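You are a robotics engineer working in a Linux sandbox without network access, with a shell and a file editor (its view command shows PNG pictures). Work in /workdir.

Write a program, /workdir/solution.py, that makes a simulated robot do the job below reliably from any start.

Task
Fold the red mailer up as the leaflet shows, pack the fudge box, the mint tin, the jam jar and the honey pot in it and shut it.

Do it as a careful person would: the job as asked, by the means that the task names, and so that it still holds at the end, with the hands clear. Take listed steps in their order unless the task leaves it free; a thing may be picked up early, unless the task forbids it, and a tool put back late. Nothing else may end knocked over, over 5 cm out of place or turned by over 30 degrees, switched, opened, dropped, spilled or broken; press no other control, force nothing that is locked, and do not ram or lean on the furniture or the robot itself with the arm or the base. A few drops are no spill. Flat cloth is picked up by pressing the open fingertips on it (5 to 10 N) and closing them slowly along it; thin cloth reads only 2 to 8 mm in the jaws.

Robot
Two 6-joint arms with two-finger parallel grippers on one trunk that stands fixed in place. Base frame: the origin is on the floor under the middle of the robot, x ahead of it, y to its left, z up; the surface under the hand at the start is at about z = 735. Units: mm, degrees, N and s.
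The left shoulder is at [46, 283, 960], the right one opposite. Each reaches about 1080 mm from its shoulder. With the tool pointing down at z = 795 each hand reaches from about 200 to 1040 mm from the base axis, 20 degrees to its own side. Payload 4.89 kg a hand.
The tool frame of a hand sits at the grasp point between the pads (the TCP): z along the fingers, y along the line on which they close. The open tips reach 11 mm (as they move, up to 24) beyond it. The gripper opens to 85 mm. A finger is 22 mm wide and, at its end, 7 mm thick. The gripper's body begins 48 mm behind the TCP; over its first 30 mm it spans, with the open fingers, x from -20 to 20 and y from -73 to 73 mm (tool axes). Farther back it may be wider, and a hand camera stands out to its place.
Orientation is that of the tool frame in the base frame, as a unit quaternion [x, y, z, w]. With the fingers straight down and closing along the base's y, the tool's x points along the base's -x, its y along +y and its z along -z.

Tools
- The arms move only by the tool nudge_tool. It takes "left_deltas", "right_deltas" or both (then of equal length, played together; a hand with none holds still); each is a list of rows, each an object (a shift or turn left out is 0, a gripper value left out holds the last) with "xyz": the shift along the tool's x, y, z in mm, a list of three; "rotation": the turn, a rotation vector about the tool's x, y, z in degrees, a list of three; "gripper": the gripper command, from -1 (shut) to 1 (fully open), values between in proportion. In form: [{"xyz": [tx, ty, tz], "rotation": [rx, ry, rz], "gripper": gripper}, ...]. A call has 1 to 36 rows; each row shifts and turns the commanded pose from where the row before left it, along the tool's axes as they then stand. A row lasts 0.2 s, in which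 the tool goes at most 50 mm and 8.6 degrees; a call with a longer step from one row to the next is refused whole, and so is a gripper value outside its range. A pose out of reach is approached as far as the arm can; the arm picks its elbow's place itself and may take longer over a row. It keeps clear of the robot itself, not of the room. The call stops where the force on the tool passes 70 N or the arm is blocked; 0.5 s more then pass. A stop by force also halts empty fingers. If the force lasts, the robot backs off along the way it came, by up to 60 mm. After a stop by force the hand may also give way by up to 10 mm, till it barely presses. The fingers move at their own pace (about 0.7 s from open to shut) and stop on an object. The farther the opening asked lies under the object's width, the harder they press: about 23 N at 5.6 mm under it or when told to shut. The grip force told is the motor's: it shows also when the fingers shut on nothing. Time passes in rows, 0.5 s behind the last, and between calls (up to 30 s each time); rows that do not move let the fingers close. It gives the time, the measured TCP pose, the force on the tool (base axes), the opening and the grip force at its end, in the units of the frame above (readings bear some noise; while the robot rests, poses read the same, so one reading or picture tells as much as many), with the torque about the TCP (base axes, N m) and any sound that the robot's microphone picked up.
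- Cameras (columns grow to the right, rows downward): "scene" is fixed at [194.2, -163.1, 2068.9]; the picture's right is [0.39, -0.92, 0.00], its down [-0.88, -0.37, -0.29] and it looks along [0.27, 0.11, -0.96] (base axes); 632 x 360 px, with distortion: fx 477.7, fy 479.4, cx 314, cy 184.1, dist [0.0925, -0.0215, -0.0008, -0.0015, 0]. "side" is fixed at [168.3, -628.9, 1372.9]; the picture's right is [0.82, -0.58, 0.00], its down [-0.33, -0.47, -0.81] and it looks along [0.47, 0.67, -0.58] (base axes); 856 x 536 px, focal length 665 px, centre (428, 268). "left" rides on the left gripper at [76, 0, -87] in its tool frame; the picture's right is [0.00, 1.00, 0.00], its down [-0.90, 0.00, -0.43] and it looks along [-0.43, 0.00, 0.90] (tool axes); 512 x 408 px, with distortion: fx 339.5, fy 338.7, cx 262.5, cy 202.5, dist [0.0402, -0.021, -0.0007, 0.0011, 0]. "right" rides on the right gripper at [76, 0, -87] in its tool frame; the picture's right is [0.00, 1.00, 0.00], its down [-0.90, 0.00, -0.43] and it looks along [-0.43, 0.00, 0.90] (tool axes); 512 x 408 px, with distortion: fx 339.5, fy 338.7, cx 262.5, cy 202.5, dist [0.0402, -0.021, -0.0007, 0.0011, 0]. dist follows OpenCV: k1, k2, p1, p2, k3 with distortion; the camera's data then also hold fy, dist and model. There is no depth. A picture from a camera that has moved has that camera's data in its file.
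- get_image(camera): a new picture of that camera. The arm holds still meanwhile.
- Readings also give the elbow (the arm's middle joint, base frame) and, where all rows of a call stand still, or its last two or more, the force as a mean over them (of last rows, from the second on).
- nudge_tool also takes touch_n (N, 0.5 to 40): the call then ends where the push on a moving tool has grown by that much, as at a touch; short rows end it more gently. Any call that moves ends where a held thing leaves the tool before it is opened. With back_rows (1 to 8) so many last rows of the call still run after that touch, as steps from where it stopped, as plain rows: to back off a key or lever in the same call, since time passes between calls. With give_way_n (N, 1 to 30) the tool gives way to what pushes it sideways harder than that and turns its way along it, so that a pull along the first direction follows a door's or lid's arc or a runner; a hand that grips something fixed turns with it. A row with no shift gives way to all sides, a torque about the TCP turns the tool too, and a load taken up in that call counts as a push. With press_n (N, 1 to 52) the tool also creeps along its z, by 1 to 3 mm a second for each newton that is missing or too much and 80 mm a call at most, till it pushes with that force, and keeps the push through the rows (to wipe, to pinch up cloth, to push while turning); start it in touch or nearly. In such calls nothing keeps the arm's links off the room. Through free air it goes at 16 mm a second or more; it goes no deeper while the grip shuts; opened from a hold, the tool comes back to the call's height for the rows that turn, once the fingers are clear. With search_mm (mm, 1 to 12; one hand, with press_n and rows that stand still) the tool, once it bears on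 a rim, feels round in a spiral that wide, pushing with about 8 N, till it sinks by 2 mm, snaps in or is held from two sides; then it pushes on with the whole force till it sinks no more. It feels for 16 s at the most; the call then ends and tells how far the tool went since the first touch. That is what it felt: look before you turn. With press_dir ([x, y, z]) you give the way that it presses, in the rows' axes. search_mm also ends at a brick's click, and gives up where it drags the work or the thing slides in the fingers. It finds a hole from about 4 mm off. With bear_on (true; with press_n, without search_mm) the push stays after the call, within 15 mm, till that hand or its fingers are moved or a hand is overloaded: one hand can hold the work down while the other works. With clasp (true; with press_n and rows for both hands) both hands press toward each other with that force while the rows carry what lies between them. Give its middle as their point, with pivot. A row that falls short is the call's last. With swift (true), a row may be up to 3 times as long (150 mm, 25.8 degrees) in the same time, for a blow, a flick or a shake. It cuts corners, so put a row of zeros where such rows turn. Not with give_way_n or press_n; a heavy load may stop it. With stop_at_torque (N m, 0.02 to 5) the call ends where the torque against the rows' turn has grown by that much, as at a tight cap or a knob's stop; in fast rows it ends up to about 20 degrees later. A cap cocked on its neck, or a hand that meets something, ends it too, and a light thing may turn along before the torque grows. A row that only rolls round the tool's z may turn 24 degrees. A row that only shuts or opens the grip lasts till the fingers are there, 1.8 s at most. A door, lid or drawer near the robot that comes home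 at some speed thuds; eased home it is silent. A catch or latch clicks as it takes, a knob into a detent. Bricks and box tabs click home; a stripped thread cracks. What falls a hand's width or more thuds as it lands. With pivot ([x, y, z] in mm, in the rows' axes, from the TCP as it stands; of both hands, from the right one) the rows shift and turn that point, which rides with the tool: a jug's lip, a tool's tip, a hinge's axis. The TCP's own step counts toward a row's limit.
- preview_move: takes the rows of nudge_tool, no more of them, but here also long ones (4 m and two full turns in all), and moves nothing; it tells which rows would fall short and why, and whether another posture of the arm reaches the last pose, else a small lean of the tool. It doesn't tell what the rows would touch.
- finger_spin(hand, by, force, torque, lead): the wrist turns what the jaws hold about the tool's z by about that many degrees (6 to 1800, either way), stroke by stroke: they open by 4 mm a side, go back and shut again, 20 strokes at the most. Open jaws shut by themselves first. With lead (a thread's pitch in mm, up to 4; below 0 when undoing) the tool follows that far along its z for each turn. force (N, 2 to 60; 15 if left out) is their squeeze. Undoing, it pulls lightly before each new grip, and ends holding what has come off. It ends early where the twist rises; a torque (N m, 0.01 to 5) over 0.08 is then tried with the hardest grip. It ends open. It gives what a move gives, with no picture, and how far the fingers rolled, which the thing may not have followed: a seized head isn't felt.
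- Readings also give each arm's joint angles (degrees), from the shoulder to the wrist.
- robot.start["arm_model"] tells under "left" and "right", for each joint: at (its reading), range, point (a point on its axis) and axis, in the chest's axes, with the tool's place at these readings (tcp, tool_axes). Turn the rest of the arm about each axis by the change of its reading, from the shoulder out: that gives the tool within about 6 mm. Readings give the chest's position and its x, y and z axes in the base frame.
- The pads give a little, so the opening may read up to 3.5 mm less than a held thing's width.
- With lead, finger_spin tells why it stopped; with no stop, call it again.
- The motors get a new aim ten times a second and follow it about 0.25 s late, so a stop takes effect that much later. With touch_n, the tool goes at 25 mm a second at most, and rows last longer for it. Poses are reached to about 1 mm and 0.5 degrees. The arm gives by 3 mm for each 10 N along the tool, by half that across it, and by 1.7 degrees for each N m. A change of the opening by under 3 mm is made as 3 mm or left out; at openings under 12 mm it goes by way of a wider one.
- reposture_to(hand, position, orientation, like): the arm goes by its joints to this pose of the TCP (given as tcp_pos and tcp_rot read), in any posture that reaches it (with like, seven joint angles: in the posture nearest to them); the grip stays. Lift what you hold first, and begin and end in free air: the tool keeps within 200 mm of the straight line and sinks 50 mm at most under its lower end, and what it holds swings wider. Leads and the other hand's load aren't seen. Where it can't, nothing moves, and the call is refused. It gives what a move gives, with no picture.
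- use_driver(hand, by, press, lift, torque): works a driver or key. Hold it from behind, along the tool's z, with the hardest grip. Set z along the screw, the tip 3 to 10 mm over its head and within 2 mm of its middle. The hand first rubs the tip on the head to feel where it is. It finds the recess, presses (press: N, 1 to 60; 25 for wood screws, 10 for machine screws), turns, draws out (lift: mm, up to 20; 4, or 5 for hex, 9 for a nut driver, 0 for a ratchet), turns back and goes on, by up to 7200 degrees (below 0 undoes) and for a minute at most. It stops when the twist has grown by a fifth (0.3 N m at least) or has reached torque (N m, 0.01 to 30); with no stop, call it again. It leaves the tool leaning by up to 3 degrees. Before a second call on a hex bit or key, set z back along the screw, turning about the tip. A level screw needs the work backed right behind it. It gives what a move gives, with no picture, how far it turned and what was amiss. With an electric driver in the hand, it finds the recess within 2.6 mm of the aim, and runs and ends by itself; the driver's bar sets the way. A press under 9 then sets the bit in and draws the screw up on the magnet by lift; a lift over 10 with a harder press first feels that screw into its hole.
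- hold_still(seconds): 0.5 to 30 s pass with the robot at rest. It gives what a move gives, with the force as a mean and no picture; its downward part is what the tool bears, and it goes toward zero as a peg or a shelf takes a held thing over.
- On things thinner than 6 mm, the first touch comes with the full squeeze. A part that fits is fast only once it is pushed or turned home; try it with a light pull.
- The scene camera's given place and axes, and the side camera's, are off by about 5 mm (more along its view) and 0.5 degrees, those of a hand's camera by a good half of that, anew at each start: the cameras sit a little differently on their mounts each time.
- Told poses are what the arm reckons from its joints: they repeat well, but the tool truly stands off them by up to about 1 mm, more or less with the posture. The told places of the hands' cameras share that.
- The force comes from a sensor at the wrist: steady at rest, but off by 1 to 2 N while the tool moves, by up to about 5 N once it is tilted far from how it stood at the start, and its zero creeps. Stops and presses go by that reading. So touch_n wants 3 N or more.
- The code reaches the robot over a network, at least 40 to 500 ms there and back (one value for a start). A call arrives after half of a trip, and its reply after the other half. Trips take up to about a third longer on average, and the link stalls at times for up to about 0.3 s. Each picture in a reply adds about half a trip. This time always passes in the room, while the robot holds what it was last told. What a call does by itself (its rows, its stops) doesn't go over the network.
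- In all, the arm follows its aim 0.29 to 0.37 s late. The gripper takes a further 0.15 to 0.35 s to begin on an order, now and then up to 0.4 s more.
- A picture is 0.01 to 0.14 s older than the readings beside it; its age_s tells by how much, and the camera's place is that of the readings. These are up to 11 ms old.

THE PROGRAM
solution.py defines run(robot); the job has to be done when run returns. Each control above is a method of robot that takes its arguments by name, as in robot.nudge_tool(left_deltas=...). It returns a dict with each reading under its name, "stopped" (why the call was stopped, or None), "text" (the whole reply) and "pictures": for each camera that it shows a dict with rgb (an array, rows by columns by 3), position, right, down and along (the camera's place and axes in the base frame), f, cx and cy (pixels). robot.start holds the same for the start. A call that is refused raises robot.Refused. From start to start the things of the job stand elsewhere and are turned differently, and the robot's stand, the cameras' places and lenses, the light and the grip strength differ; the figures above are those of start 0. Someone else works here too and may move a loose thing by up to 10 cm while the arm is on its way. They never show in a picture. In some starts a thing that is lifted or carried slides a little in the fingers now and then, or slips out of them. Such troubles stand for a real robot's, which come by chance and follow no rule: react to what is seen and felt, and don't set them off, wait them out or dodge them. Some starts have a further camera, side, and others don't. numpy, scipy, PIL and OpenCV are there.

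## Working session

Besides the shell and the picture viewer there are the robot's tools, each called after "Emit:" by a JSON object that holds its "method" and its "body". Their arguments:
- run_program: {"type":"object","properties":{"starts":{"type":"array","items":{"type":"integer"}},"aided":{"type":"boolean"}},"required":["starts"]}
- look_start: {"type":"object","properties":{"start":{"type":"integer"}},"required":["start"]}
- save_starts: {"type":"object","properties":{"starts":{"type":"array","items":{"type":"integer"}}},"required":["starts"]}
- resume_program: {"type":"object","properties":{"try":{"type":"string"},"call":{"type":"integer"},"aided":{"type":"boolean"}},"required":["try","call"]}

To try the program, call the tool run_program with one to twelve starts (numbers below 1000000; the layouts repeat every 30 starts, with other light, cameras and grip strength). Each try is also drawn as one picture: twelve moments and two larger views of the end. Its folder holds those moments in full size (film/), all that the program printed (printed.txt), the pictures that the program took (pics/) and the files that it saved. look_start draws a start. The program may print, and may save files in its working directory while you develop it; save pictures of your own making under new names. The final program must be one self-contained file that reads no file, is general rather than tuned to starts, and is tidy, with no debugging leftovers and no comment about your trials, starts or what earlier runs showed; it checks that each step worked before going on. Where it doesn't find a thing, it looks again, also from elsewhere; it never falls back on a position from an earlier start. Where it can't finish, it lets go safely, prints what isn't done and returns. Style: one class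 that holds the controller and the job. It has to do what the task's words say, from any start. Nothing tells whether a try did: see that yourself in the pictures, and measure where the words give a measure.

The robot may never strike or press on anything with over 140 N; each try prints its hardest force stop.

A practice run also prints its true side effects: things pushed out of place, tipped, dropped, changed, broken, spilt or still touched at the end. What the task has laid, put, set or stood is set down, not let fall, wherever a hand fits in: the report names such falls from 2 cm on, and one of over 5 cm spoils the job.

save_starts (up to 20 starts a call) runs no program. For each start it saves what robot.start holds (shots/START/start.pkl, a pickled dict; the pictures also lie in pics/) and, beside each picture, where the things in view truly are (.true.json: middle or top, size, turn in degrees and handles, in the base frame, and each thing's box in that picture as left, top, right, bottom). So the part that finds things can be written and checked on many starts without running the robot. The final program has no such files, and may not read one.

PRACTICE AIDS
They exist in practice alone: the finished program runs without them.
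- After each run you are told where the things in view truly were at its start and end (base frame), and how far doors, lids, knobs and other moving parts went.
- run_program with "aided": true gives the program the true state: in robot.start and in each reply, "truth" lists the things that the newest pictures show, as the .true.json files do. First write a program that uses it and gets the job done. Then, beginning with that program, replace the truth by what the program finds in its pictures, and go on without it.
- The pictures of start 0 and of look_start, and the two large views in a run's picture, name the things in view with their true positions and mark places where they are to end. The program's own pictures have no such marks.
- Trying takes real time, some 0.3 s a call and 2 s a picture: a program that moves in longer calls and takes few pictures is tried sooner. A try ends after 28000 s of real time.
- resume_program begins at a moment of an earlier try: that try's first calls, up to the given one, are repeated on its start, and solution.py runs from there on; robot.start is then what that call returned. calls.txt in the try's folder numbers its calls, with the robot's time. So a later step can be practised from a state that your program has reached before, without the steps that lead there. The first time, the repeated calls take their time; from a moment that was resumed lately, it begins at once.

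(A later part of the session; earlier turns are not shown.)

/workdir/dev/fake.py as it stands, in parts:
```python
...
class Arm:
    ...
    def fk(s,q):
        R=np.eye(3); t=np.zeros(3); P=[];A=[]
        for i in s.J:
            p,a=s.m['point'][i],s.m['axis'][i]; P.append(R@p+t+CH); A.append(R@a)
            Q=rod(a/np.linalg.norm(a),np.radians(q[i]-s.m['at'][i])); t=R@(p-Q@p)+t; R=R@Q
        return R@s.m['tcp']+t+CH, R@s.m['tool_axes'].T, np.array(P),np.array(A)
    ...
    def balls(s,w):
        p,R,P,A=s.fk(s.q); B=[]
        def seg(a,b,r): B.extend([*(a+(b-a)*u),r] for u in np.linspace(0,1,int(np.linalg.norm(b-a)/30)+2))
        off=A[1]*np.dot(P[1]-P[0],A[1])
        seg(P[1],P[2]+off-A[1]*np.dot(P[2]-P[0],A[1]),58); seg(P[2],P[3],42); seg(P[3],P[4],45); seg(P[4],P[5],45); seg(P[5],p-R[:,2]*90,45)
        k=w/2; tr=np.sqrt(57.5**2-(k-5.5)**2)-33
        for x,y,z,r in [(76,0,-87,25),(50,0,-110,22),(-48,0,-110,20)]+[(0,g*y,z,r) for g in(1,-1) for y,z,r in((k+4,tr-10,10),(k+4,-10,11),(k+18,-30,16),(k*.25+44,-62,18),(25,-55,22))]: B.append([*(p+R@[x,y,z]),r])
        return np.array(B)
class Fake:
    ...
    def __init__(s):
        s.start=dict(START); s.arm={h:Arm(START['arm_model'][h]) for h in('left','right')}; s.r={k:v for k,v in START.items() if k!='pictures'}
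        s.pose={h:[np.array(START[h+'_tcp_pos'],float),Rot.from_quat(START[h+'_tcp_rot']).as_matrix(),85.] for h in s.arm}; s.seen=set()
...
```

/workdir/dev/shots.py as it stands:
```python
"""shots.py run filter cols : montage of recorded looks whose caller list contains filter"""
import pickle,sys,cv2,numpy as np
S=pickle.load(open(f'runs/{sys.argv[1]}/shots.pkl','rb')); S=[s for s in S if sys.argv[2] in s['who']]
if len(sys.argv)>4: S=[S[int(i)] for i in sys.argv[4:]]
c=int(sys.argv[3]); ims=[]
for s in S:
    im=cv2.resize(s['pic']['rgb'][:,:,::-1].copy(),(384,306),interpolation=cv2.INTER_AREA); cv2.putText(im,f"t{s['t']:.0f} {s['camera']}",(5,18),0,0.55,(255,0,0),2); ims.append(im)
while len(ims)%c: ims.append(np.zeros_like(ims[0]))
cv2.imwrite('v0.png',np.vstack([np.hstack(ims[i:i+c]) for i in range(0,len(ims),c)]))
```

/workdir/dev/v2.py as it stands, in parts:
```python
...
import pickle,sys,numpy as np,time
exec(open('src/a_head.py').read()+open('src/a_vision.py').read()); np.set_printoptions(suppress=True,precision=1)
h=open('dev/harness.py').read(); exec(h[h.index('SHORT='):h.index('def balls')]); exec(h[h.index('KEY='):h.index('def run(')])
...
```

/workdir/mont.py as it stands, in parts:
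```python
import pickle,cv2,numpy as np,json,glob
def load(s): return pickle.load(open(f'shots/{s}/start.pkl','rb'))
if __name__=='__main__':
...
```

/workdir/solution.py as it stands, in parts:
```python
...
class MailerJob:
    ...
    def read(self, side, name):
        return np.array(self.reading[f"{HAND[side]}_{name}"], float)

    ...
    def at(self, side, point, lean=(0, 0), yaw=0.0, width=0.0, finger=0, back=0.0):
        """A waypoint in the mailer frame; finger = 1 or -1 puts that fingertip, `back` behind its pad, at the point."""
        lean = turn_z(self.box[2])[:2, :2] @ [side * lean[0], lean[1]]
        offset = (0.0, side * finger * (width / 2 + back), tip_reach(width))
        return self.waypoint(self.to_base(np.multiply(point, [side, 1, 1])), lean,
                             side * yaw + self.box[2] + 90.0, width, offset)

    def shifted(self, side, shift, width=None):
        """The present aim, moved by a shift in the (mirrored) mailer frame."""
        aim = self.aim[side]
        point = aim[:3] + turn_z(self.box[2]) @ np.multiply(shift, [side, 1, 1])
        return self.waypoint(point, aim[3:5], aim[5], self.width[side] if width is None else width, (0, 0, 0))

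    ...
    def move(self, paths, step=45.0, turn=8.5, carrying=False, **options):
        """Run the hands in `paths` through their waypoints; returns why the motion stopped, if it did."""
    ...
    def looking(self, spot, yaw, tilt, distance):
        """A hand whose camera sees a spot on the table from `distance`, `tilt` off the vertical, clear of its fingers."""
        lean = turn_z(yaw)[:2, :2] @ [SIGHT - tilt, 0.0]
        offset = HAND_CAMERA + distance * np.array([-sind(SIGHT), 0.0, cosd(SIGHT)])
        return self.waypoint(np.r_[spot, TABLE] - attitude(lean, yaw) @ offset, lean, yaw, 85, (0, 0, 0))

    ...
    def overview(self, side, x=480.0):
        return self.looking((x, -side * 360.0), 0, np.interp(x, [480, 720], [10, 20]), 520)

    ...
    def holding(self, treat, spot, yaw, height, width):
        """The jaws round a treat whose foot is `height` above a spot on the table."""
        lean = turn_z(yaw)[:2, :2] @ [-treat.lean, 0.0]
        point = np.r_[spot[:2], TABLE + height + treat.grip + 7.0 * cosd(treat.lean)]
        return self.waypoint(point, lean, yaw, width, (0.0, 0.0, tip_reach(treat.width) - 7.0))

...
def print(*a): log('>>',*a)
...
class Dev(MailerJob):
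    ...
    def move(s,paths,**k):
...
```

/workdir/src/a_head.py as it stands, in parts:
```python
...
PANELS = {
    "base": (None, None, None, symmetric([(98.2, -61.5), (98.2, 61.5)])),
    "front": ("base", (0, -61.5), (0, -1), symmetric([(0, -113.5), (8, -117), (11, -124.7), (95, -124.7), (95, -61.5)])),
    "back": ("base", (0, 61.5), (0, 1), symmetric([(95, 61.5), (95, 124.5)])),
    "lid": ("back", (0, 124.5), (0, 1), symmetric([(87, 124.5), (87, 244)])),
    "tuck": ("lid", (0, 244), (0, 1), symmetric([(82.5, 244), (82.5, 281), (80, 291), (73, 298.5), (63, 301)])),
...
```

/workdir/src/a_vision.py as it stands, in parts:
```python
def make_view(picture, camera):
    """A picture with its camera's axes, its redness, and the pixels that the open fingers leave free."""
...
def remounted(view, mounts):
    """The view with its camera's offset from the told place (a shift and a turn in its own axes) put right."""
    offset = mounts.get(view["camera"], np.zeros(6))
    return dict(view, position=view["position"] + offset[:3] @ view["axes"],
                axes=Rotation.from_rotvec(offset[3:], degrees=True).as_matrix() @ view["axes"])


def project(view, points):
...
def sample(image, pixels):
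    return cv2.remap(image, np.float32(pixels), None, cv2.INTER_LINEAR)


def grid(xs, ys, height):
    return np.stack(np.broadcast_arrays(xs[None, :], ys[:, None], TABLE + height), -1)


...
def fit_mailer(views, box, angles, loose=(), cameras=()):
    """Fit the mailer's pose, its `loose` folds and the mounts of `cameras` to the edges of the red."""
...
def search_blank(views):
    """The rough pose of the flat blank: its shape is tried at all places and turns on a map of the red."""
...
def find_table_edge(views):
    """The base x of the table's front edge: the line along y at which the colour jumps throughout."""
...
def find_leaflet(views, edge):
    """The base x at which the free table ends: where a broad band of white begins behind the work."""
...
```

```bash
cd /workdir; for s in 56 34 47 51 58 55; do echo "## $s"; grep -v '^-----' runs/061_start$s/mylog.txt | cut -c1-190 | awk '/inspect:fold_(back|front|ears|side|wing)/{next} {print}' | uniq | tail -22; done
```

```text
## 56
   t53 c32 picked honey pot [694.2 441.7  90. ] true [694.0, 442.0, 753.0] yaw 0 w 38.7
   t74 c45 picked fudge box [ 805.6 -177.2  130.1] true [806.0, -176.0, 746.0] yaw 40 w 69.9
   t95 c58 picked mint tin [ 698.6 -154.5  164.9] true [698.0, -155.0, 747.0] yaw 0 w 48.4
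== t108 c66 blank box[702.4  74.6  21.2] err[-0.6 -0.4  0.2] tilt0 [250 226]/[250 226] 
== t120 c75 blank box[610.  -57.   22.5] err[-1.   0.   0.5] tilt0 [242 233]/[243 233] 
== t130 c84 blank box[606.7 -64.6  23.6] err[-0.3 -0.6 -0.4] tilt0 [240 233]/[244 233] 
== t140 c93 blank box[602.  -72.8  24.9] err[-1.   0.2 -0.1] tilt0 [240 234]/[241 235] 
== t151 c102 blank box[596.  -82.3  26. ] err[-1.  -0.3 -0. ] tilt0 [237 237]/[238 237] 
== t161 c111 blank box[590.8 -90.1  26.8] err[-1.2 -0.1 -0.2] tilt0 [235 234]/[237 234] 
== t172 c120 blank box[584.2 -98.9  27.5] err[-0.8  0.1  0.5] tilt0 [237 235]/[239 235] 
== t182 c129 blank box[ 582.3 -102.3   28.6] err[-1.7 -0.3 -0.4] tilt0 [238 236]/[239 237] 
== t193 c138 blank box[ 576.4 -109.1   29.4] err[-1.6 -0.1  0.4] tilt0 [235 240]/[236 240] 
== t204 c147 blank box[ 574.6 -109.9   29.4] err[-1.4  0.1  0.4] tilt0 [236 239]/[236 239] 
== t215 c156 blank box[ 574.6 -110.    29.4] err[-0.4 -0.   0.4] tilt0 [239 235]/[239 237] 
== t226 c165 blank box[ 573.6 -110.4   29.4] err[-1.4 -0.4  0.4] tilt0 [239 236]/[239 238] 
>> Stopped: the blank could not be slid to the table's edge. Not done: lining the blank up; folding up the back and front walls; folding the ears in; rolling the side walls; packing the trea
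real 387 robot 241
## 34
>> Backing off: stopped in row 10 (left hand): the arm was blocked; the commanded pose is now the measured one
== t188 c106 blank box[548.1 -64.9  -9.5] err[-0.9  0.1 -0.5] tilt0 [251 227]/[251 227] 
!! c111 clear_way > shift_treat > pick > pick > seek > look
>> Backing off: stopped in row 10 (left hand): the arm was blocked; the commanded pose is now the measured one
== t207 c117 blank box[548.2 -64.8  -9.5] err[-0.8  0.2 -0.5] tilt0 [249 225]/[250 226] 
!! c122 clear_way > shift_treat > pick > pick > seek > look
>> Backing off: stopped in row 10 (left hand): the arm was blocked; the commanded pose is now the measured one
== t226 c128 blank box[548.  -64.7  -9.4] err[-1.   0.3 -0.4] tilt0 [250 227]/[250 227] 
!! c133 clear_way > shift_treat > pick > pick > seek > look
>> Backing off: stopped in row 10 (left hand): the arm was blocked (forearm on something outside); the commanded pose is now the measured one
== t246 c139 blank box[548.2 -64.8  -9.5] err[-0.8  0.2 -0.5] tilt0 [248 227]/[248 227] 
!! c144 clear_way > shift_treat > pick > pick > seek > look
>> Backing off: stopped in row 10 (left hand): the arm was blocked (forearm on something outside); the commanded pose is now the measured one
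== t265 c150 blank box[548.4 -64.8  -9.5] err[-0.6  0.2 -0.5] tilt0 [249 225]/[249 225] 
!! c155 clear_way > shift_treat > pick > pick > seek > look
>> Backing off: stopped in row 10 (left hand): the arm was blocked; the commanded pose is now the measured one
== t286 c161 blank box[548.1 -64.6  -9.4] err[-0.9  0.4 -0.4] tilt0 [249 221]/[249 221] 
!! c166 clear_way > shift_treat > pick > pick > seek > look
>> Backing off: stopped in row 10 (left hand): the arm was blocked (forearm on something outside); the commanded pose is now the measured one
== t306 c172 blank box[548.  -64.6  -9.4] err[-1.   0.4 -0.4] tilt0 [247 227]/[248 227] 
>> Stopped: the blank could not be slid to the table's edge. Not done: lining the blank up; folding up the back and front walls; folding the ears in; rolling the side walls; packing the trea
real 434 robot 313
## 47
>> Stopped: the flat mailer was not found. Not done: finding the mailer and the treats; lining the blank up; folding up the back and front walls; folding the ears in; rolling the side walls;
real 172 robot 129
## 51
>> Backing off: stopped in row 11 (left hand): the arm was blocked (forearm on something outside); the commanded pose is now the measured one
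== t298 c148 blank box[573.1 -68.8 -68.5] err[ 0.1  1.2 -0.5] tilt0 [216 247]/[217 247] 
!! c161 clear_way > shift_treat > pick > pick > seek > look
>> Backing off: stopped in row 11 (left hand): the arm was blocked (forearm on something outside); the commanded pose is now the measured one
== t336 c167 blank box[573.1 -68.9 -68.5] err[ 0.1  1.1 -0.5] tilt0 [216 245]/[217 247] 
!! c180 clear_way > shift_treat > pick > pick > seek > look
>> Backing off: stopped in row 11 (left hand): the arm was blocked (forearm on something outside); the commanded pose is now the measured one
== t375 c186 blank box[573.1 -69.1 -68.5] err[ 0.1  0.9 -0.5] tilt0 [216 248]/[217 248] 
!! c199 clear_way > shift_treat > pick > pick > seek > look
>> Backing off: stopped in row 11 (left hand): the arm was blocked (forearm on something outside); the commanded pose is now the measured one
== t414 c205 blank box[573.3 -69.  -68.5] err[ 0.3  1.  -0.5] tilt0 [217 247]/[218 248] 
!! c218 clear_way > shift_treat > pick > pick > seek > look
>> Backing off: stopped in row 11 (left hand): the arm was blocked (forearm on something outside); the commanded pose is now the measured one
== t453 c224 blank box[573.  -68.8 -68.6] err[ 0.   1.2 -0.6] tilt0 [217 245]/[218 246] 
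!! c237 clear_way > shift_treat > pick > pick > seek > look
>> Backing off: stopped in row 11 (left hand): the arm was blocked (forearm on something outside); the commanded pose is now the measured one
== t492 c243 blank box[573.  -68.9 -68.5] err[ 0.   1.1 -0.5] tilt0 [216 246]/[217 247] 
!! c256 clear_way > shift_treat > pick > pick > seek > look
>> Backing off: stopped in row 11 (left hand): the arm was blocked (forearm on something outside); the commanded pose is now the measured one
== t531 c262 blank box[573.  -68.9 -68.5] err[-0.   1.1 -0.5] tilt0 [216 248]/[217 248] 
>> Stopped: the blank could not be slid to the table's edge. Not done: lining the blank up; folding up the back and front walls; folding the ears in; rolling the side walls; packing the trea
real 643 robot 540
## 58
   t102 c58 picked fudge box [ 450.9 -345.1   47.5] true [450.0, -344.0, 746.0] yaw -43 w 70.0
== t115 c66 blank box[ 606.9 -190.1  -26.1] err[ 0.9 -0.1 -0.1] tilt0 [241 233]/[241 233] 
== t132 c75 blank box[443.1  -0.8 -90.1] err[ 1.1  0.2 -0.1] tilt0 [238 238]/[238 238] 
== t275 c135 inspect:push_back box[514.3   3.5 -88.7] err[ 1.3 -0.5  0.3] tilt0 [198 193]/[224 212] FW=87 BW=83 TUCK=3/4 rFE=12/-13 rBE=8/-19 lFE=-14/-13 lBE=-19/-19
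   t551 c252 picked fudge box [ 480.3 -409.7   90. ] true [480.0, -409.0, 746.0] yaw 0 w 70.0
   t565 c259 inside 3156 [507.9  -6.4 -92.4] [('fudg', [16.0, -26.0, 14.0], 0), ('mint', [437.0, 135.0, 12.0], 0), ('jam ', [-405.0, -48.0, 18.0], 0), ('hone', [-339.0, 166.0, 18.0], 0)]
   t576 c267 picked mint tin [ 625.7 -449.2   60.6] true [625.0, -449.0, 747.0] yaw 0 w 47.9
   t591 c274 inside 5186 [507.2  -6.1 -92.3] [('fudg', [16.0, -26.0, 14.0], 0), ('mint', [-26.0, 29.0, 15.0], 0), ('jam ', [-405.0, -46.0, 18.0], 0), ('hone', [-338.0, 168.0, 18.0], 0)]
!! c277 put_in > pick > pick > look
>> Backing off: stopped in row 7 (left hand): the arm was blocked; the commanded pose is now the measured one
   t612 c283 inside 5347 [513.2  -7.3 -92.1] [('fudg', [15.0, -32.0, 14.0], 0), ('mint', [-27.0, 23.0, 15.0], 0), ('jam ', [-406.0, -51.0, 18.0], 0), ('hone', [-339.0, 162.0, 18.0], 0)]
!! c286 put_in > pick > pick > look
>> Backing off: stopped in row 8 (left hand): the arm was blocked; the commanded pose is now the measured one
   t631 c292 inside 5359 [512.6  -7.2 -92.1] [('fudg', [15.0, -31.0, 14.0], 0), ('mint', [-27.0, 23.0, 15.0], 0), ('jam ', [-406.0, -51.0, 18.0], 0), ('hone', [-339.0, 163.0, 18.0], 0)]
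!! c295 put_in > pick > pick > look
>> Backing off: stopped in row 8 (left hand): the arm was blocked; the commanded pose is now the measured one
   t650 c301 inside 5434 [512.6  -7.4 -92.2] [('fudg', [15.0, -31.0, 14.0], 0), ('mint', [-27.0, 23.0, 15.0], 0), ('jam ', [-406.0, -51.0, 18.0], 0), ('hone', [-339.0, 163.0, 18.0], 0)]
!! c304 put_in > pick > pick > look
>> Backing off: stopped in row 8 (left hand): the arm was blocked; the commanded pose is now the measured one
   t670 c310 inside 5443 [512.4  -7.3 -92.2] [('fudg', [15.0, -31.0, 14.0], 0), ('mint', [-27.0, 24.0, 15.0], 0), ('jam ', [-406.0, -51.0, 18.0], 0), ('hone', [-339.0, 163.0, 18.0], 0)]
>> Stopped: the jam jar could not be put in the box. Not done: packing the treats; shutting the lid.
real 1268 robot 676
## 55
   t64 c32 picked honey pot [413.  334.9  90. ] true [412.0, 335.0, 753.0] yaw 0 w 38.4
   t90 c45 picked jam jar [363.9 158.8  90. ] true [363.0, 159.0, 753.0] yaw 0 w 38.4
   t115 c58 picked mint tin [ 496.4 -322.5  177.8] true [496.0, -323.0, 747.0] yaw 0 w 48.3
== t128 c66 blank box[ 427.1  -86.2 -104. ] err[1.1 0.8 0. ] tilt0 [245 232]/[245 232] 
== t147 c75 blank box[395.9  -0.9 -90.5] err[ 0.9  0.1 -0.5] tilt0 [234 237]/[235 237] 
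== t302 c135 inspect:push_back box[513.9   2.9 -88.9] err[ 0.9 -0.1  0.1] tilt0 [217 220]/[240 230] FW=88 BW=81 TUCK=2/4 rFE=13/-16 rBE=-22/-21 lFE=-17/-16 lBE=-21/-21
   t607 c255 picked fudge box [ 554.6 -439.3   44. ] true [554.0, -440.0, 746.0] yaw -46 w 70.1
   t623 c262 inside 3071 [518.   -0.2 -91.6] [('fudg', [15.0, -26.0, 14.0], 0), ('mint', [411.0, -14.0, 12.0], 0), ('jam ', [-403.0, 69.0, 18.0], 0), ('hone', [-399.0, -51.0, 18.0], 0)]
   t639 c270 picked mint tin [ 494.  -410.6    0. ] true [493.0, -411.0, 747.0] yaw -45 w 48.0
   t655 c277 inside 4993 [517.2  -0.1 -91.8] [('fudg', [16.0, -25.0, 14.0], 0), ('mint', [-26.0, 29.0, 15.0], 0), ('jam ', [-403.0, 68.0, 18.0], 0), ('hone', [-399.0, -52.0, 18.0], 0)]
   t670 c285 picked jam jar [599.9 401.   90. ] true [598.0, 401.0, 753.0] yaw 0 w 38.4
   t686 c292 inside 6455 [523.   -0.5 -92. ] [('fudg', [16.0, -30.0, 14.0], 0), ('mint', [-26.0, 23.0, 15.0], 0), ('jam ', [36.0, 25.0, 21.0], 0), ('hone', [-399.0, -59.0, 18.0], 0)]
   t700 c300 picked honey pot [478.9 399.2  45. ] true [478.0, 400.0, 753.0] yaw 0 w 38.4
   t716 c307 inside 7880 [522.5  -0.5 -92. ] [('fudg', [16.0, -30.0, 14.0], 0), ('mint', [-26.0, 24.0, 15.0], 0), ('jam ', [36.0, 26.0, 21.0], 0), ('hone', [-45.0, -24.0, 21.0], 0)]
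== t718 c310 inspect:shut box[518.1  -0.2 -92.1] err[ 1.1  0.8 -0.1] tilt0 [193 210]/[200 213] FW=89 BW=90 TUCK=3/4 rFE=92 rBE=97 rO=88/90 rT=98/84 rI=88/95 lFE=91 lBE=95 lO=89/90 lT=95/89 l
== t849 c356 inspect:shut_lid box[518.8   1.4 -91.9] err[0.8 0.4 0.1] tilt0 [169 166]/[199 202] FW=91 BW=91 LID=54 TUCK=51 rW=94/93 rFE=91/90 rBE=96 rO=90/90 rT=99/84 rI=88/96 lW=96/94 lFE=8
== t916 c378 inspect:shut_lid box[519.7   1.2 -91.6] err[ 0.7  0.2 -0.6] tilt0 [183 164]/[203 196] FW=98 BW=91 LID=54 TUCK=51 rW=96/93 rFE=92/90 rBE=96 rO=91/90 rT=99/84 rI=88/96 lW=99/94 lF
== t979 c399 inspect:shut_lid box[520.4   2.2 -91.4] err[ 0.4  0.2 -0.4] tilt0 [180 172]/[198 203] FW=99 BW=91 LID=54 TUCK=51 rW=99/93 rFE=92/90 rBE=96 rO=90/90 rT=99/83 rI=88/96 lW=103/94 l
>> Stopped: the card did not stay folded. Not done: shutting the lid.
real 1666 robot 988
```

```bash
cd /workdir && python3 - <<'E'
import cv2,numpy as np,glob
ims=[]
for s in range(30):
    f=glob.glob(f'shots/{s}/**/*scene.png',recursive=True) or glob.glob(f'pics/*{s}*scene.png')
    im=cv2.resize(cv2.imread(f[0]),(316,180),interpolation=cv2.INTER_AREA); cv2.putText(im,str(s),(4,20),0,0.7,(0,0,255),2); ims.append(im)
cv2.imwrite('v0.png',np.vstack([np.hstack(ims[i:i+5]) for i in range(0,30,5)]))
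E
grep -h "blocked" runs/061_start{51,58,34}/moves.txt | grep -v '>>' | cut -c1-170 | sed -n '1p;2p;12p;13p;17p;18p'; ls runs/061_start51/film
```

```text
00_0s.png
01_25s.png
02_60s.png
03_83s.png
04_109s.png
05_139s.png
06_181s.png
07_229s.png
08_291s.png
09_367s.png
10_453s.png
11_540s.png
```

View /workdir/v0.png

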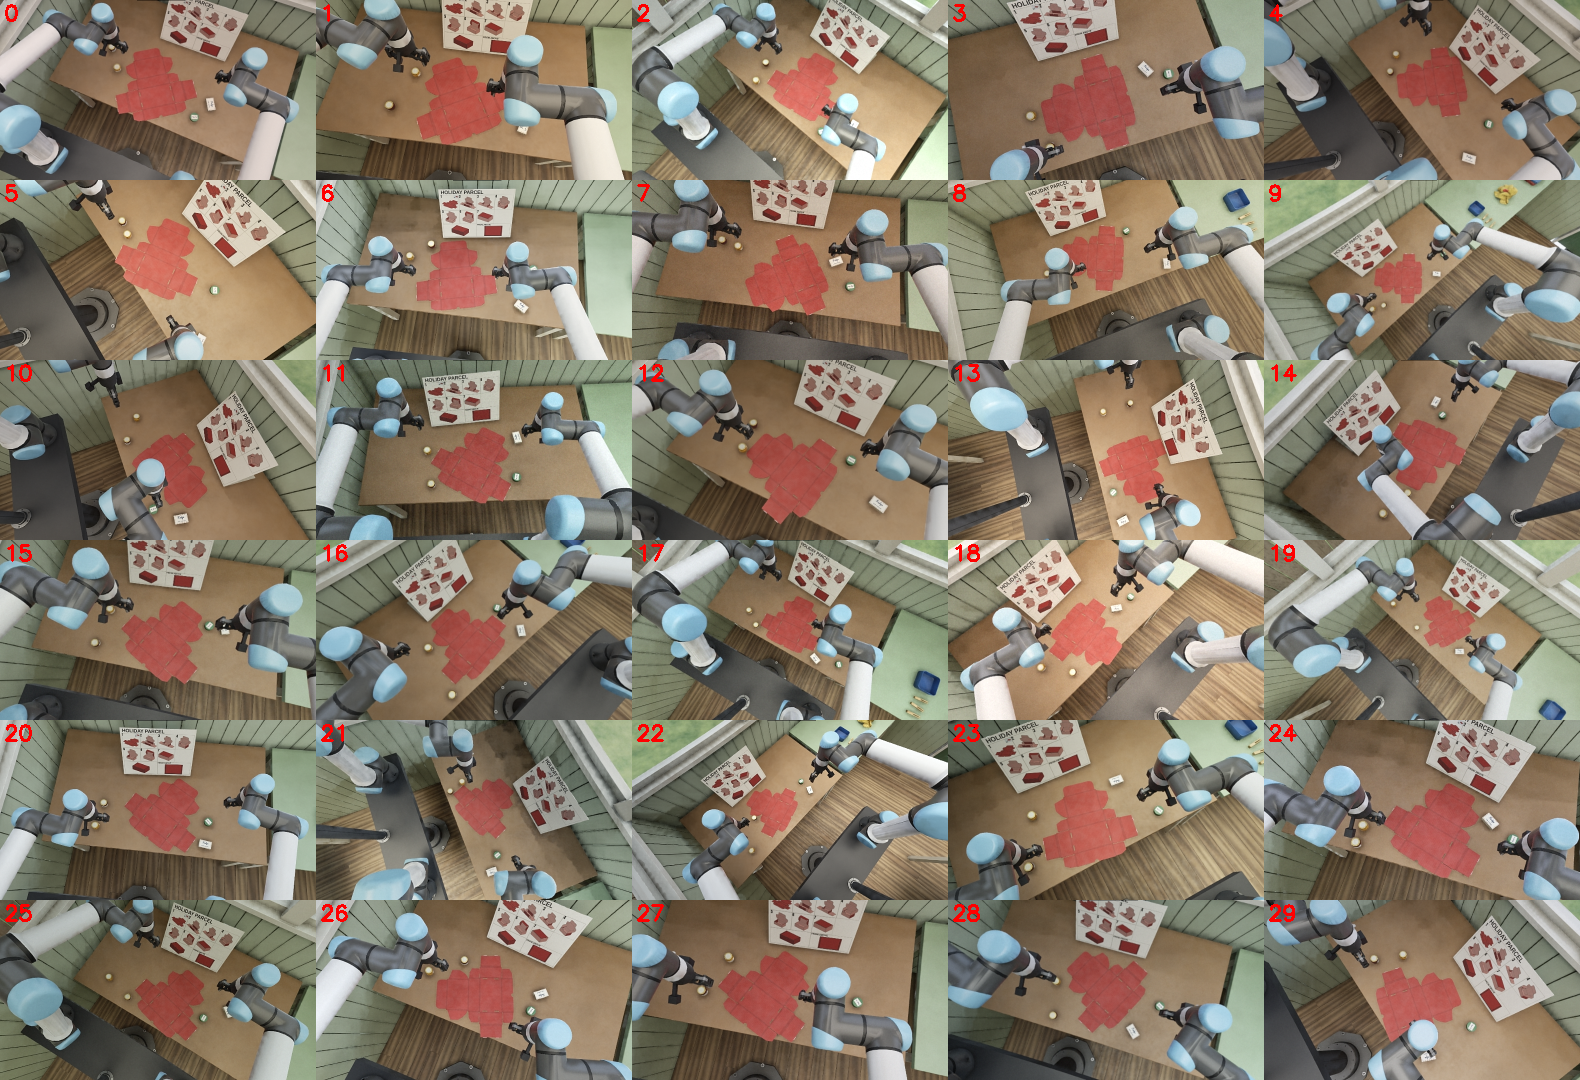

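View /workdir/runs/061_start51/film.png

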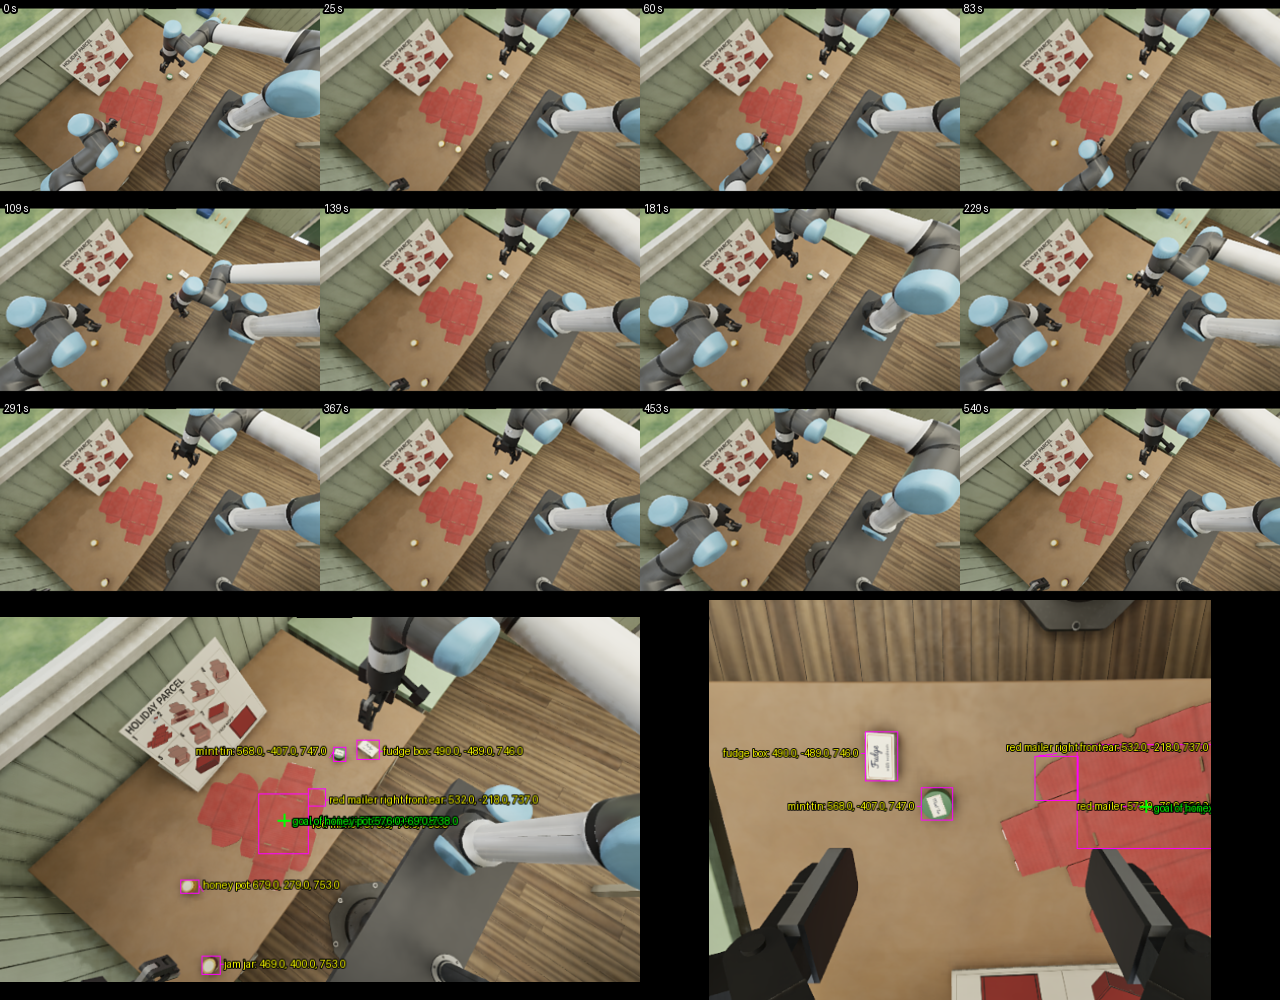

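```bash
cd /workdir && cat > /tmp/wall.py <<'E'
import sys,pickle,cv2; sys.path.insert(0,'dev')
import numpy as np
exec(open('src/a_head.py').read()+open('src/a_vision.py').read())
ims=[]
xs,ys=np.arange(1150.,200.,-5),np.arange(1000.,-1000.,-5)
for s in (21,28,4,25,0,5,14,13,2,1):
    S=pickle.load(open(f'shots/{s}/start.pkl','rb')); v=make_view(S['pictures']['scene'],'scene')
    im=sample(v['rgb'],project(v,grid(xs,ys,0).transpose(1,0,2)))[:,:,::-1].astype(np.uint8).copy()
    for y in range(-800,801,200):
        c=(1000-y)//5; cv2.line(im,(c,0),(c,10),(0,255,255),1); cv2.line(im,(c,180),(c,190),(0,255,255),1); cv2.putText(im,str(y),(c-14,22),0,0.35,(0,255,255),1)
    cv2.putText(im,str(s),(180,180),0,0.7,(0,0,255),2); ims.append(cv2.resize(im,None,fx=1.5,fy=1.5))
cv2.imwrite('v0.png',np.vstack([np.hstack(ims[i:i+2]) for i in range(0,len(ims),2)]))
E
python3 /tmp/wall.py; cat > /tmp/r2.py <<'E'
import sys; sys.path.insert(0,'dev')
from fake import *
g={}; exec(open('solution.py').read(),g); np.set_printoptions(suppress=True,precision=0)
def test(label,w):
    j=g['MailerJob'](Fake()); j.box=np.array([500,0,-90.]); j.move({-1:[w(j)]}); a=j.robot.arm['left']; B=a.balls(85); i=(B[:,1]+B[:,3]).argmax()
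    print(label,'max y',round(B[i,1]+B[i,3]),B[i],i,len(B),'elbow',a.fk(a.q)[2][2],'w1',a.fk(a.q)[2][3],a.fk(a.q)[2][4])
T=g['TREATS']['jam jar']
test('start',lambda j:j.shifted(-1,(0,0,0)))
test('overview',lambda j:j.overview(-1)); test('overview720',lambda j:j.overview(-1,720))
for yaw in(-90,-45,0,45,90): test(f'seek {yaw}',lambda j:j.looking((469,400),yaw,26,290))
for yaw in(-90,-45,0,45,90): test(f'hold {yaw}',lambda j:j.holding(T,(477,400),yaw,0,85))
test('hold y480',lambda j:j.holding(T._replace(lean=0),(529,480),0,0,85))
test('side',lambda j:j.looking((500,70),-90,25,490)); test('side low',lambda j:j.looking((500,70),-90,55,424))
test('strip',lambda j:j.at(-1,(195,-5,8),(30,0),90,70)); test('stand',lambda j:j.at(-1,(270,-8,20),(45,-6),0,0)); test('ear',lambda j:j.at(-1,(200,80,100),(45,0),0,0))
E
python3 /tmp/r2.py | grep -v "^   \["
```

```text
start max y 443 [ 152.  401. 1375.   42.] 16 59 elbow [ 152.  401. 1375.] w1 [ 508.  357. 1216.] [ 492.  231. 1216.]
overview max y 513 [ 364.  468. 1404.   45.] 31 59 elbow [ -21.  398. 1377.] w1 [ 364.  468. 1404.] [ 386.  342. 1404.]
overview720 max y 517 [ 494.  472. 1377.   45.] 31 59 elbow [ 105.  419. 1383.] w1 [ 494.  472. 1377.] [ 511.  346. 1377.]
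seek -90 max y 590 [ 323.  545. 1168.   45.] 31 59 elbow [  30.  397. 1383.] w1 [ 323.  545. 1168.] [ 380.  431. 1168.]
seek -45 max y 565 [ 268.  520. 1156.   45.] 31 59 elbow [ -21.  370. 1374.] w1 [ 268.  520. 1156.] [ 327.  408. 1156.]
seek 0 max y 530 [ 256.  485. 1146.   45.] 31 59 elbow [ -47.  373. 1369.] w1 [ 256.  485. 1146.] [ 300.  366. 1146.]
seek 45 max y 499 [ 295.  454. 1148.   45.] 31 59 elbow [ -18.  399. 1377.] w1 [ 295.  454. 1148.] [ 317.  329. 1148.]
seek 90 max y 486 [ 357.  441. 1159.   45.] 31 59 elbow [  38.  411. 1384.] w1 [ 357.  441. 1159.] [ 369.  314. 1159.]
hold -90 max y 599 [ 331.  554. 1020.   45.] 31 59 elbow [ 170.  470. 1368.] w1 [ 331.  554. 1020.] [ 390.  442. 1020.]
hold -45 max y 571 [266. 526. 993.  45.] 31 59 elbow [ 166.  471. 1368.] w1 [266. 526. 993.] [328. 414. 993.]
hold 0 max y 531 [256. 486. 971.  45.] 31 59 elbow [ 200.  465. 1359.] w1 [256. 486. 971.] [300. 367. 971.]
hold 45 max y 494 [301. 449. 975.  45.] 31 59 elbow [ 212.  436. 1357.] w1 [301. 449. 975.] [320. 324. 975.]
hold 90 max y 478 [ 369.  433. 1001.   45.] 31 59 elbow [ 208.  422. 1358.] w1 [ 369.  433. 1001.] [ 377.  306. 1001.]
hold y480 max y 601 [ 386.  556. 1019.   45.] 31 59 elbow [ 203.  475. 1356.] w1 [ 386.  556. 1019.] [ 438.  440. 1019.]
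side max y 459 [  33.  417. 1384.   42.] 16 59 elbow [  33.  417. 1384.] w1 [ 419.  363. 1341.] [ 401.  237. 1341.]
side low max y 580 [ 364.  535. 1175.   45.] 31 59 elbow [  56.  411. 1385.] w1 [ 364.  535. 1175.] [ 411.  417. 1175.]
strip max y 487 [384. 442. 972.  45.] 31 59 elbow [ 250.  430. 1340.] w1 [384. 442. 972.] [396. 315. 972.]
stand max y 579 [327. 534. 970.  45.] 31 59 elbow [ 225.  487. 1346.] w1 [327. 534. 970.] [380. 418. 970.]
ear max y 538 [ 459.  493. 1043.   45.] 31 59 elbow [ 223.  446. 1352.] w1 [ 459.  493. 1043.] [ 484.  369. 1043.]
```

View /workdir/v0.png

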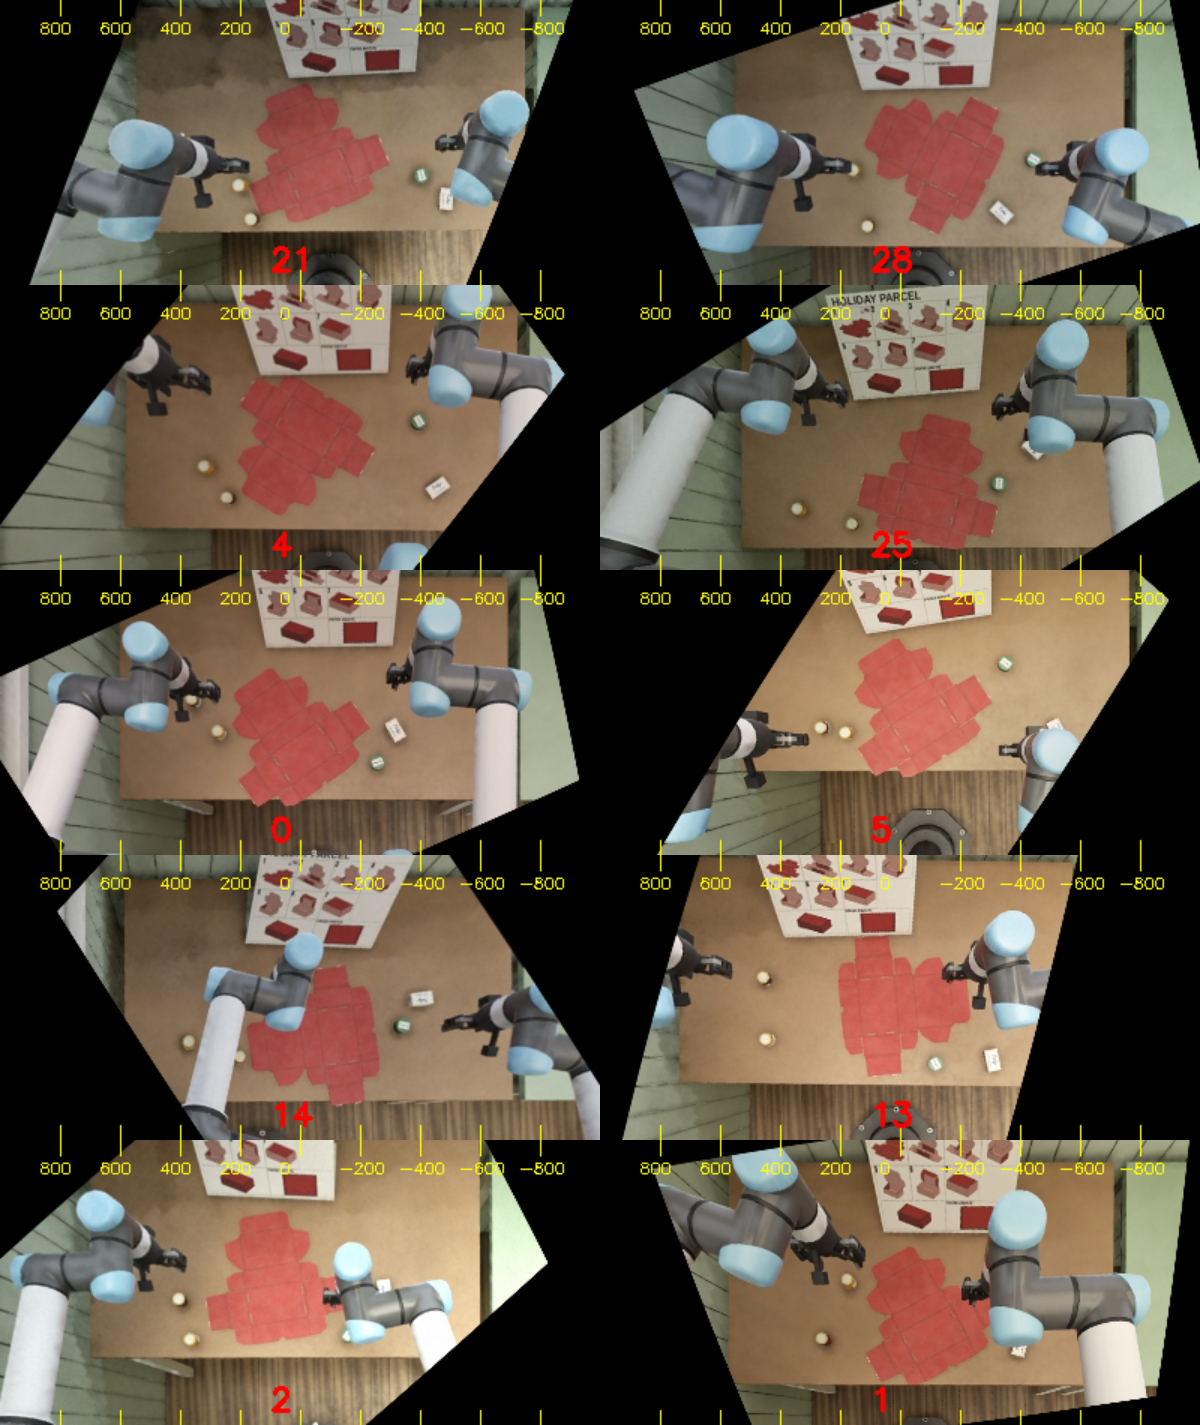

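```bash
cd /workdir && cat > dev/v3.py <<'E'
import pickle,sys,numpy as np,time,glob
exec(open('src/a_head.py').read()+open('src/a_vision.py').read()); np.set_printoptions(suppress=True,precision=1,linewidth=200)
for r in sys.argv[1:]:
    S=pickle.load(open(f'runs/{r}/shots.pkl','rb'))[:12]; views=[make_view(s['pic'],s['camera']) for s in S]; A=dict.fromkeys(PANELS,0.)
    box=fit_mailer(views[:4],search_blank(views[:4]),A).box; f=fit_mailer(views,box,A,cameras=['right','left']); views=[remounted(v,f.mounts) for v in views]
    e=find_table_edge(views[2:4]); print(r,f.box,f.confirmed,f.expected,e,find_leaflet(views[:4],e)-e)
E
python3 dev/v3.py 061_start47 061_start56; python3 dev/shots.py 061_start47 find_things 4 0 1 2 3 4 5 6 7 8 9 10 11; cp v0.png v1.png; grep -E "crease_tuck|tuck_in|press_lid" runs/061_start55/moves.txt | cut -c1-150 | head -14; echo;  grep -E "crease_tuck|tuck_in|press_lid" runs/061_start48/moves.txt | cut -c1-150 | head -14; grep "inspect:fold_wing" runs/061_start55/mylog.txt | cut -c1-250
```

```text
061_start47 [485.7 -22.1 -86.7] [ 64  61  18  37 145 114 150  70 116  74 115  75] [ 78  72  81  80 216 151 184  73 212 147 181  76] 334.0 506.0
061_start56 [702.5  74.9  21.2] [ 50 123  32 170 198 130 191  54 198 148 206  73] [ 50 123  32 170 200 143 192  56 198 148 206  76] 481.0 330.0
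c338 crease_tuck t796.7 L tip[33.1 59.1 218.4] e[-1.9 -0.6 1.1] F[0.7 -0.3 0.4] w80.3 
c339 crease_tuck t798.7 L tip[36.  60.5 206.3] e[1. 0.2 0.4] F[0.3 -0.4 0. ] w3.2 
c340 crease_tuck t802.8 L tip[35.5 96.7 179.5] e[0.6 -0.1 2.5] F[-0.5 -1.8 6.7] w3.2 
c342 crease_tuck t809.2 L tip[36.1 24.8 191.3] e[1.1 0.1 0. ] F[2. 0.3 2.1] w2.9 
c343 crease_tuck t812.1 L tip[35.6 23.8 276.5] e[0.6 -0.6 -0.4] F[0.1 -0.4 -0.4] w40.0 
c344 tuck_in t814.0 L tip[15.7 58.7 226.9] e[0.9 0.3 -0.1] F[0.4 -0.1 0.2] w42.9 
c345 tuck_in t816.6 L tip[15.6 40.9 169.5] e[0.7 -0.5 1.8] F[0.6 -0.9 5. ] w43.2 
c346 tuck_in t822.3 L tip[17. -37.5 79.2] e[0.7 1.2 1.7] F[-1.1 2.7 5.8] w44.2 
c347 tuck_in t823.7 L tip[17.3 -67.2 129.9] e[0.4 -0.1 -1. ] F[-0.4 0. -0.4] w60.5 
c348 press_lid t827.9 L tip[10.4 -42.3 110.9] e[0.4 -0.4 0.8] F[0.3 -1.1 1.6] w60.5 
c349 press_lid t831.3 L tip[13.6 -41.2 69.9] e[3.2 0.7 6.1] F[8.7 -2.4 15.5] w63.4 
c360 crease_tuck t862.9 L tip[36.1 58.7 217.1] e[1.1 -1.1 -0.2] F[0.6 -0.1 0.1] w80.3 
c361 crease_tuck t865.2 L tip[35.6 59.1 206.1] e[0.6 -1.3 0.1] F[0.7 -0.2 0.2] w0.0 
c362 crease_tuck t868.6 L tip[35.8 95.8 177. ] e[1. -0.9 0.1] F[-0.4 -1.  1.3] w0.0 

c359 crease_tuck t840.0 L tip[34.  59.1 217.5] e[-0.9 -0.6 0.3] F[-0.4 -0.7 0.4] w79.9 
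c360 crease_tuck t842.5 L tip[34.3 59.5 205.9] e[-0.6 -0.9 0. ] F[1.6 -0.2 0.3] w2.7 
c361 crease_tuck t845.9 L tip[33.8 95. 180.3] e[-0.9 -1.8 3.4] F[-2.9 -5.4 6.6] w3.1 
c363 crease_tuck t852.3 L tip[35.  24.4 190.6] e[0.1 -0.2 -0.4] F[-0.6 -2.4 1.5] w3.1 
c364 crease_tuck t855.2 L tip[34.1 23.5 277.3] e[-0.9 -1.  0.4] F[-1.4 -1.9 1. ] w40.1 
c365 tuck_in t858.0 L tip[14.1 57.5 226.8] e[-0.8 -0.9 -0.1] F[0.6 -0.5 0.3] w42.8 
c366 tuck_in t860.6 L tip[14.2 41. 170. ] e[-0.8 -0.5 2.3] F[2.1 -1.2 4.3] w43.2 
c367 tuck_in t866.3 L tip[15.4 -39.3 80. ] e[-0.9 -0.6 2.6] F[-0.8 -1.1 7.2] w43.5 
c368 tuck_in t868.2 L tip[15.5 -67.6 131. ] e[-1.3 -0.6 0.3] F[-1.1 -2.5 0.8] w59.8 
c369 press_lid t872.4 L tip[8.8 -43.7 110.3] e[-1.1 -1.6 0.4] F[0.5 -0.9 0.1] w59.8 
c370 press_lid t874.9 L tip[9.2 -42.6 65.6] e[-0.9 -0.6 2.5] F[0.7 -0.6 5.3] w60.5 
== t751 c322 inspect:fold_wing box[517.9  -0.7 -92.2] err[ 0.9  0.3 -0.2] tilt0 [200 212]/[208 215] FW=89 BW=88 TUCK=3/4 rW=91/93 rFE=92 rBE=96 rO=88/90 rT=98/84 rI=88/95 lFE=90 lBE=94 lO=89/90 lT=95/89 lI=90/90
== t784 c334 inspect:fold_wing box[518.3  -0.6 -92. ] err[ 0.3  0.4 -0. ] tilt0 [202 226]/[207 230] FW=90 BW=88 TUCK=2/4 rW=91/93 rFE=91 rBE=96 rO=88/90 rT=99/84 rI=88/95 lW=93/94 lFE=86 lBE=94 lO=89/90 lT=95/89 lI=90/91
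```

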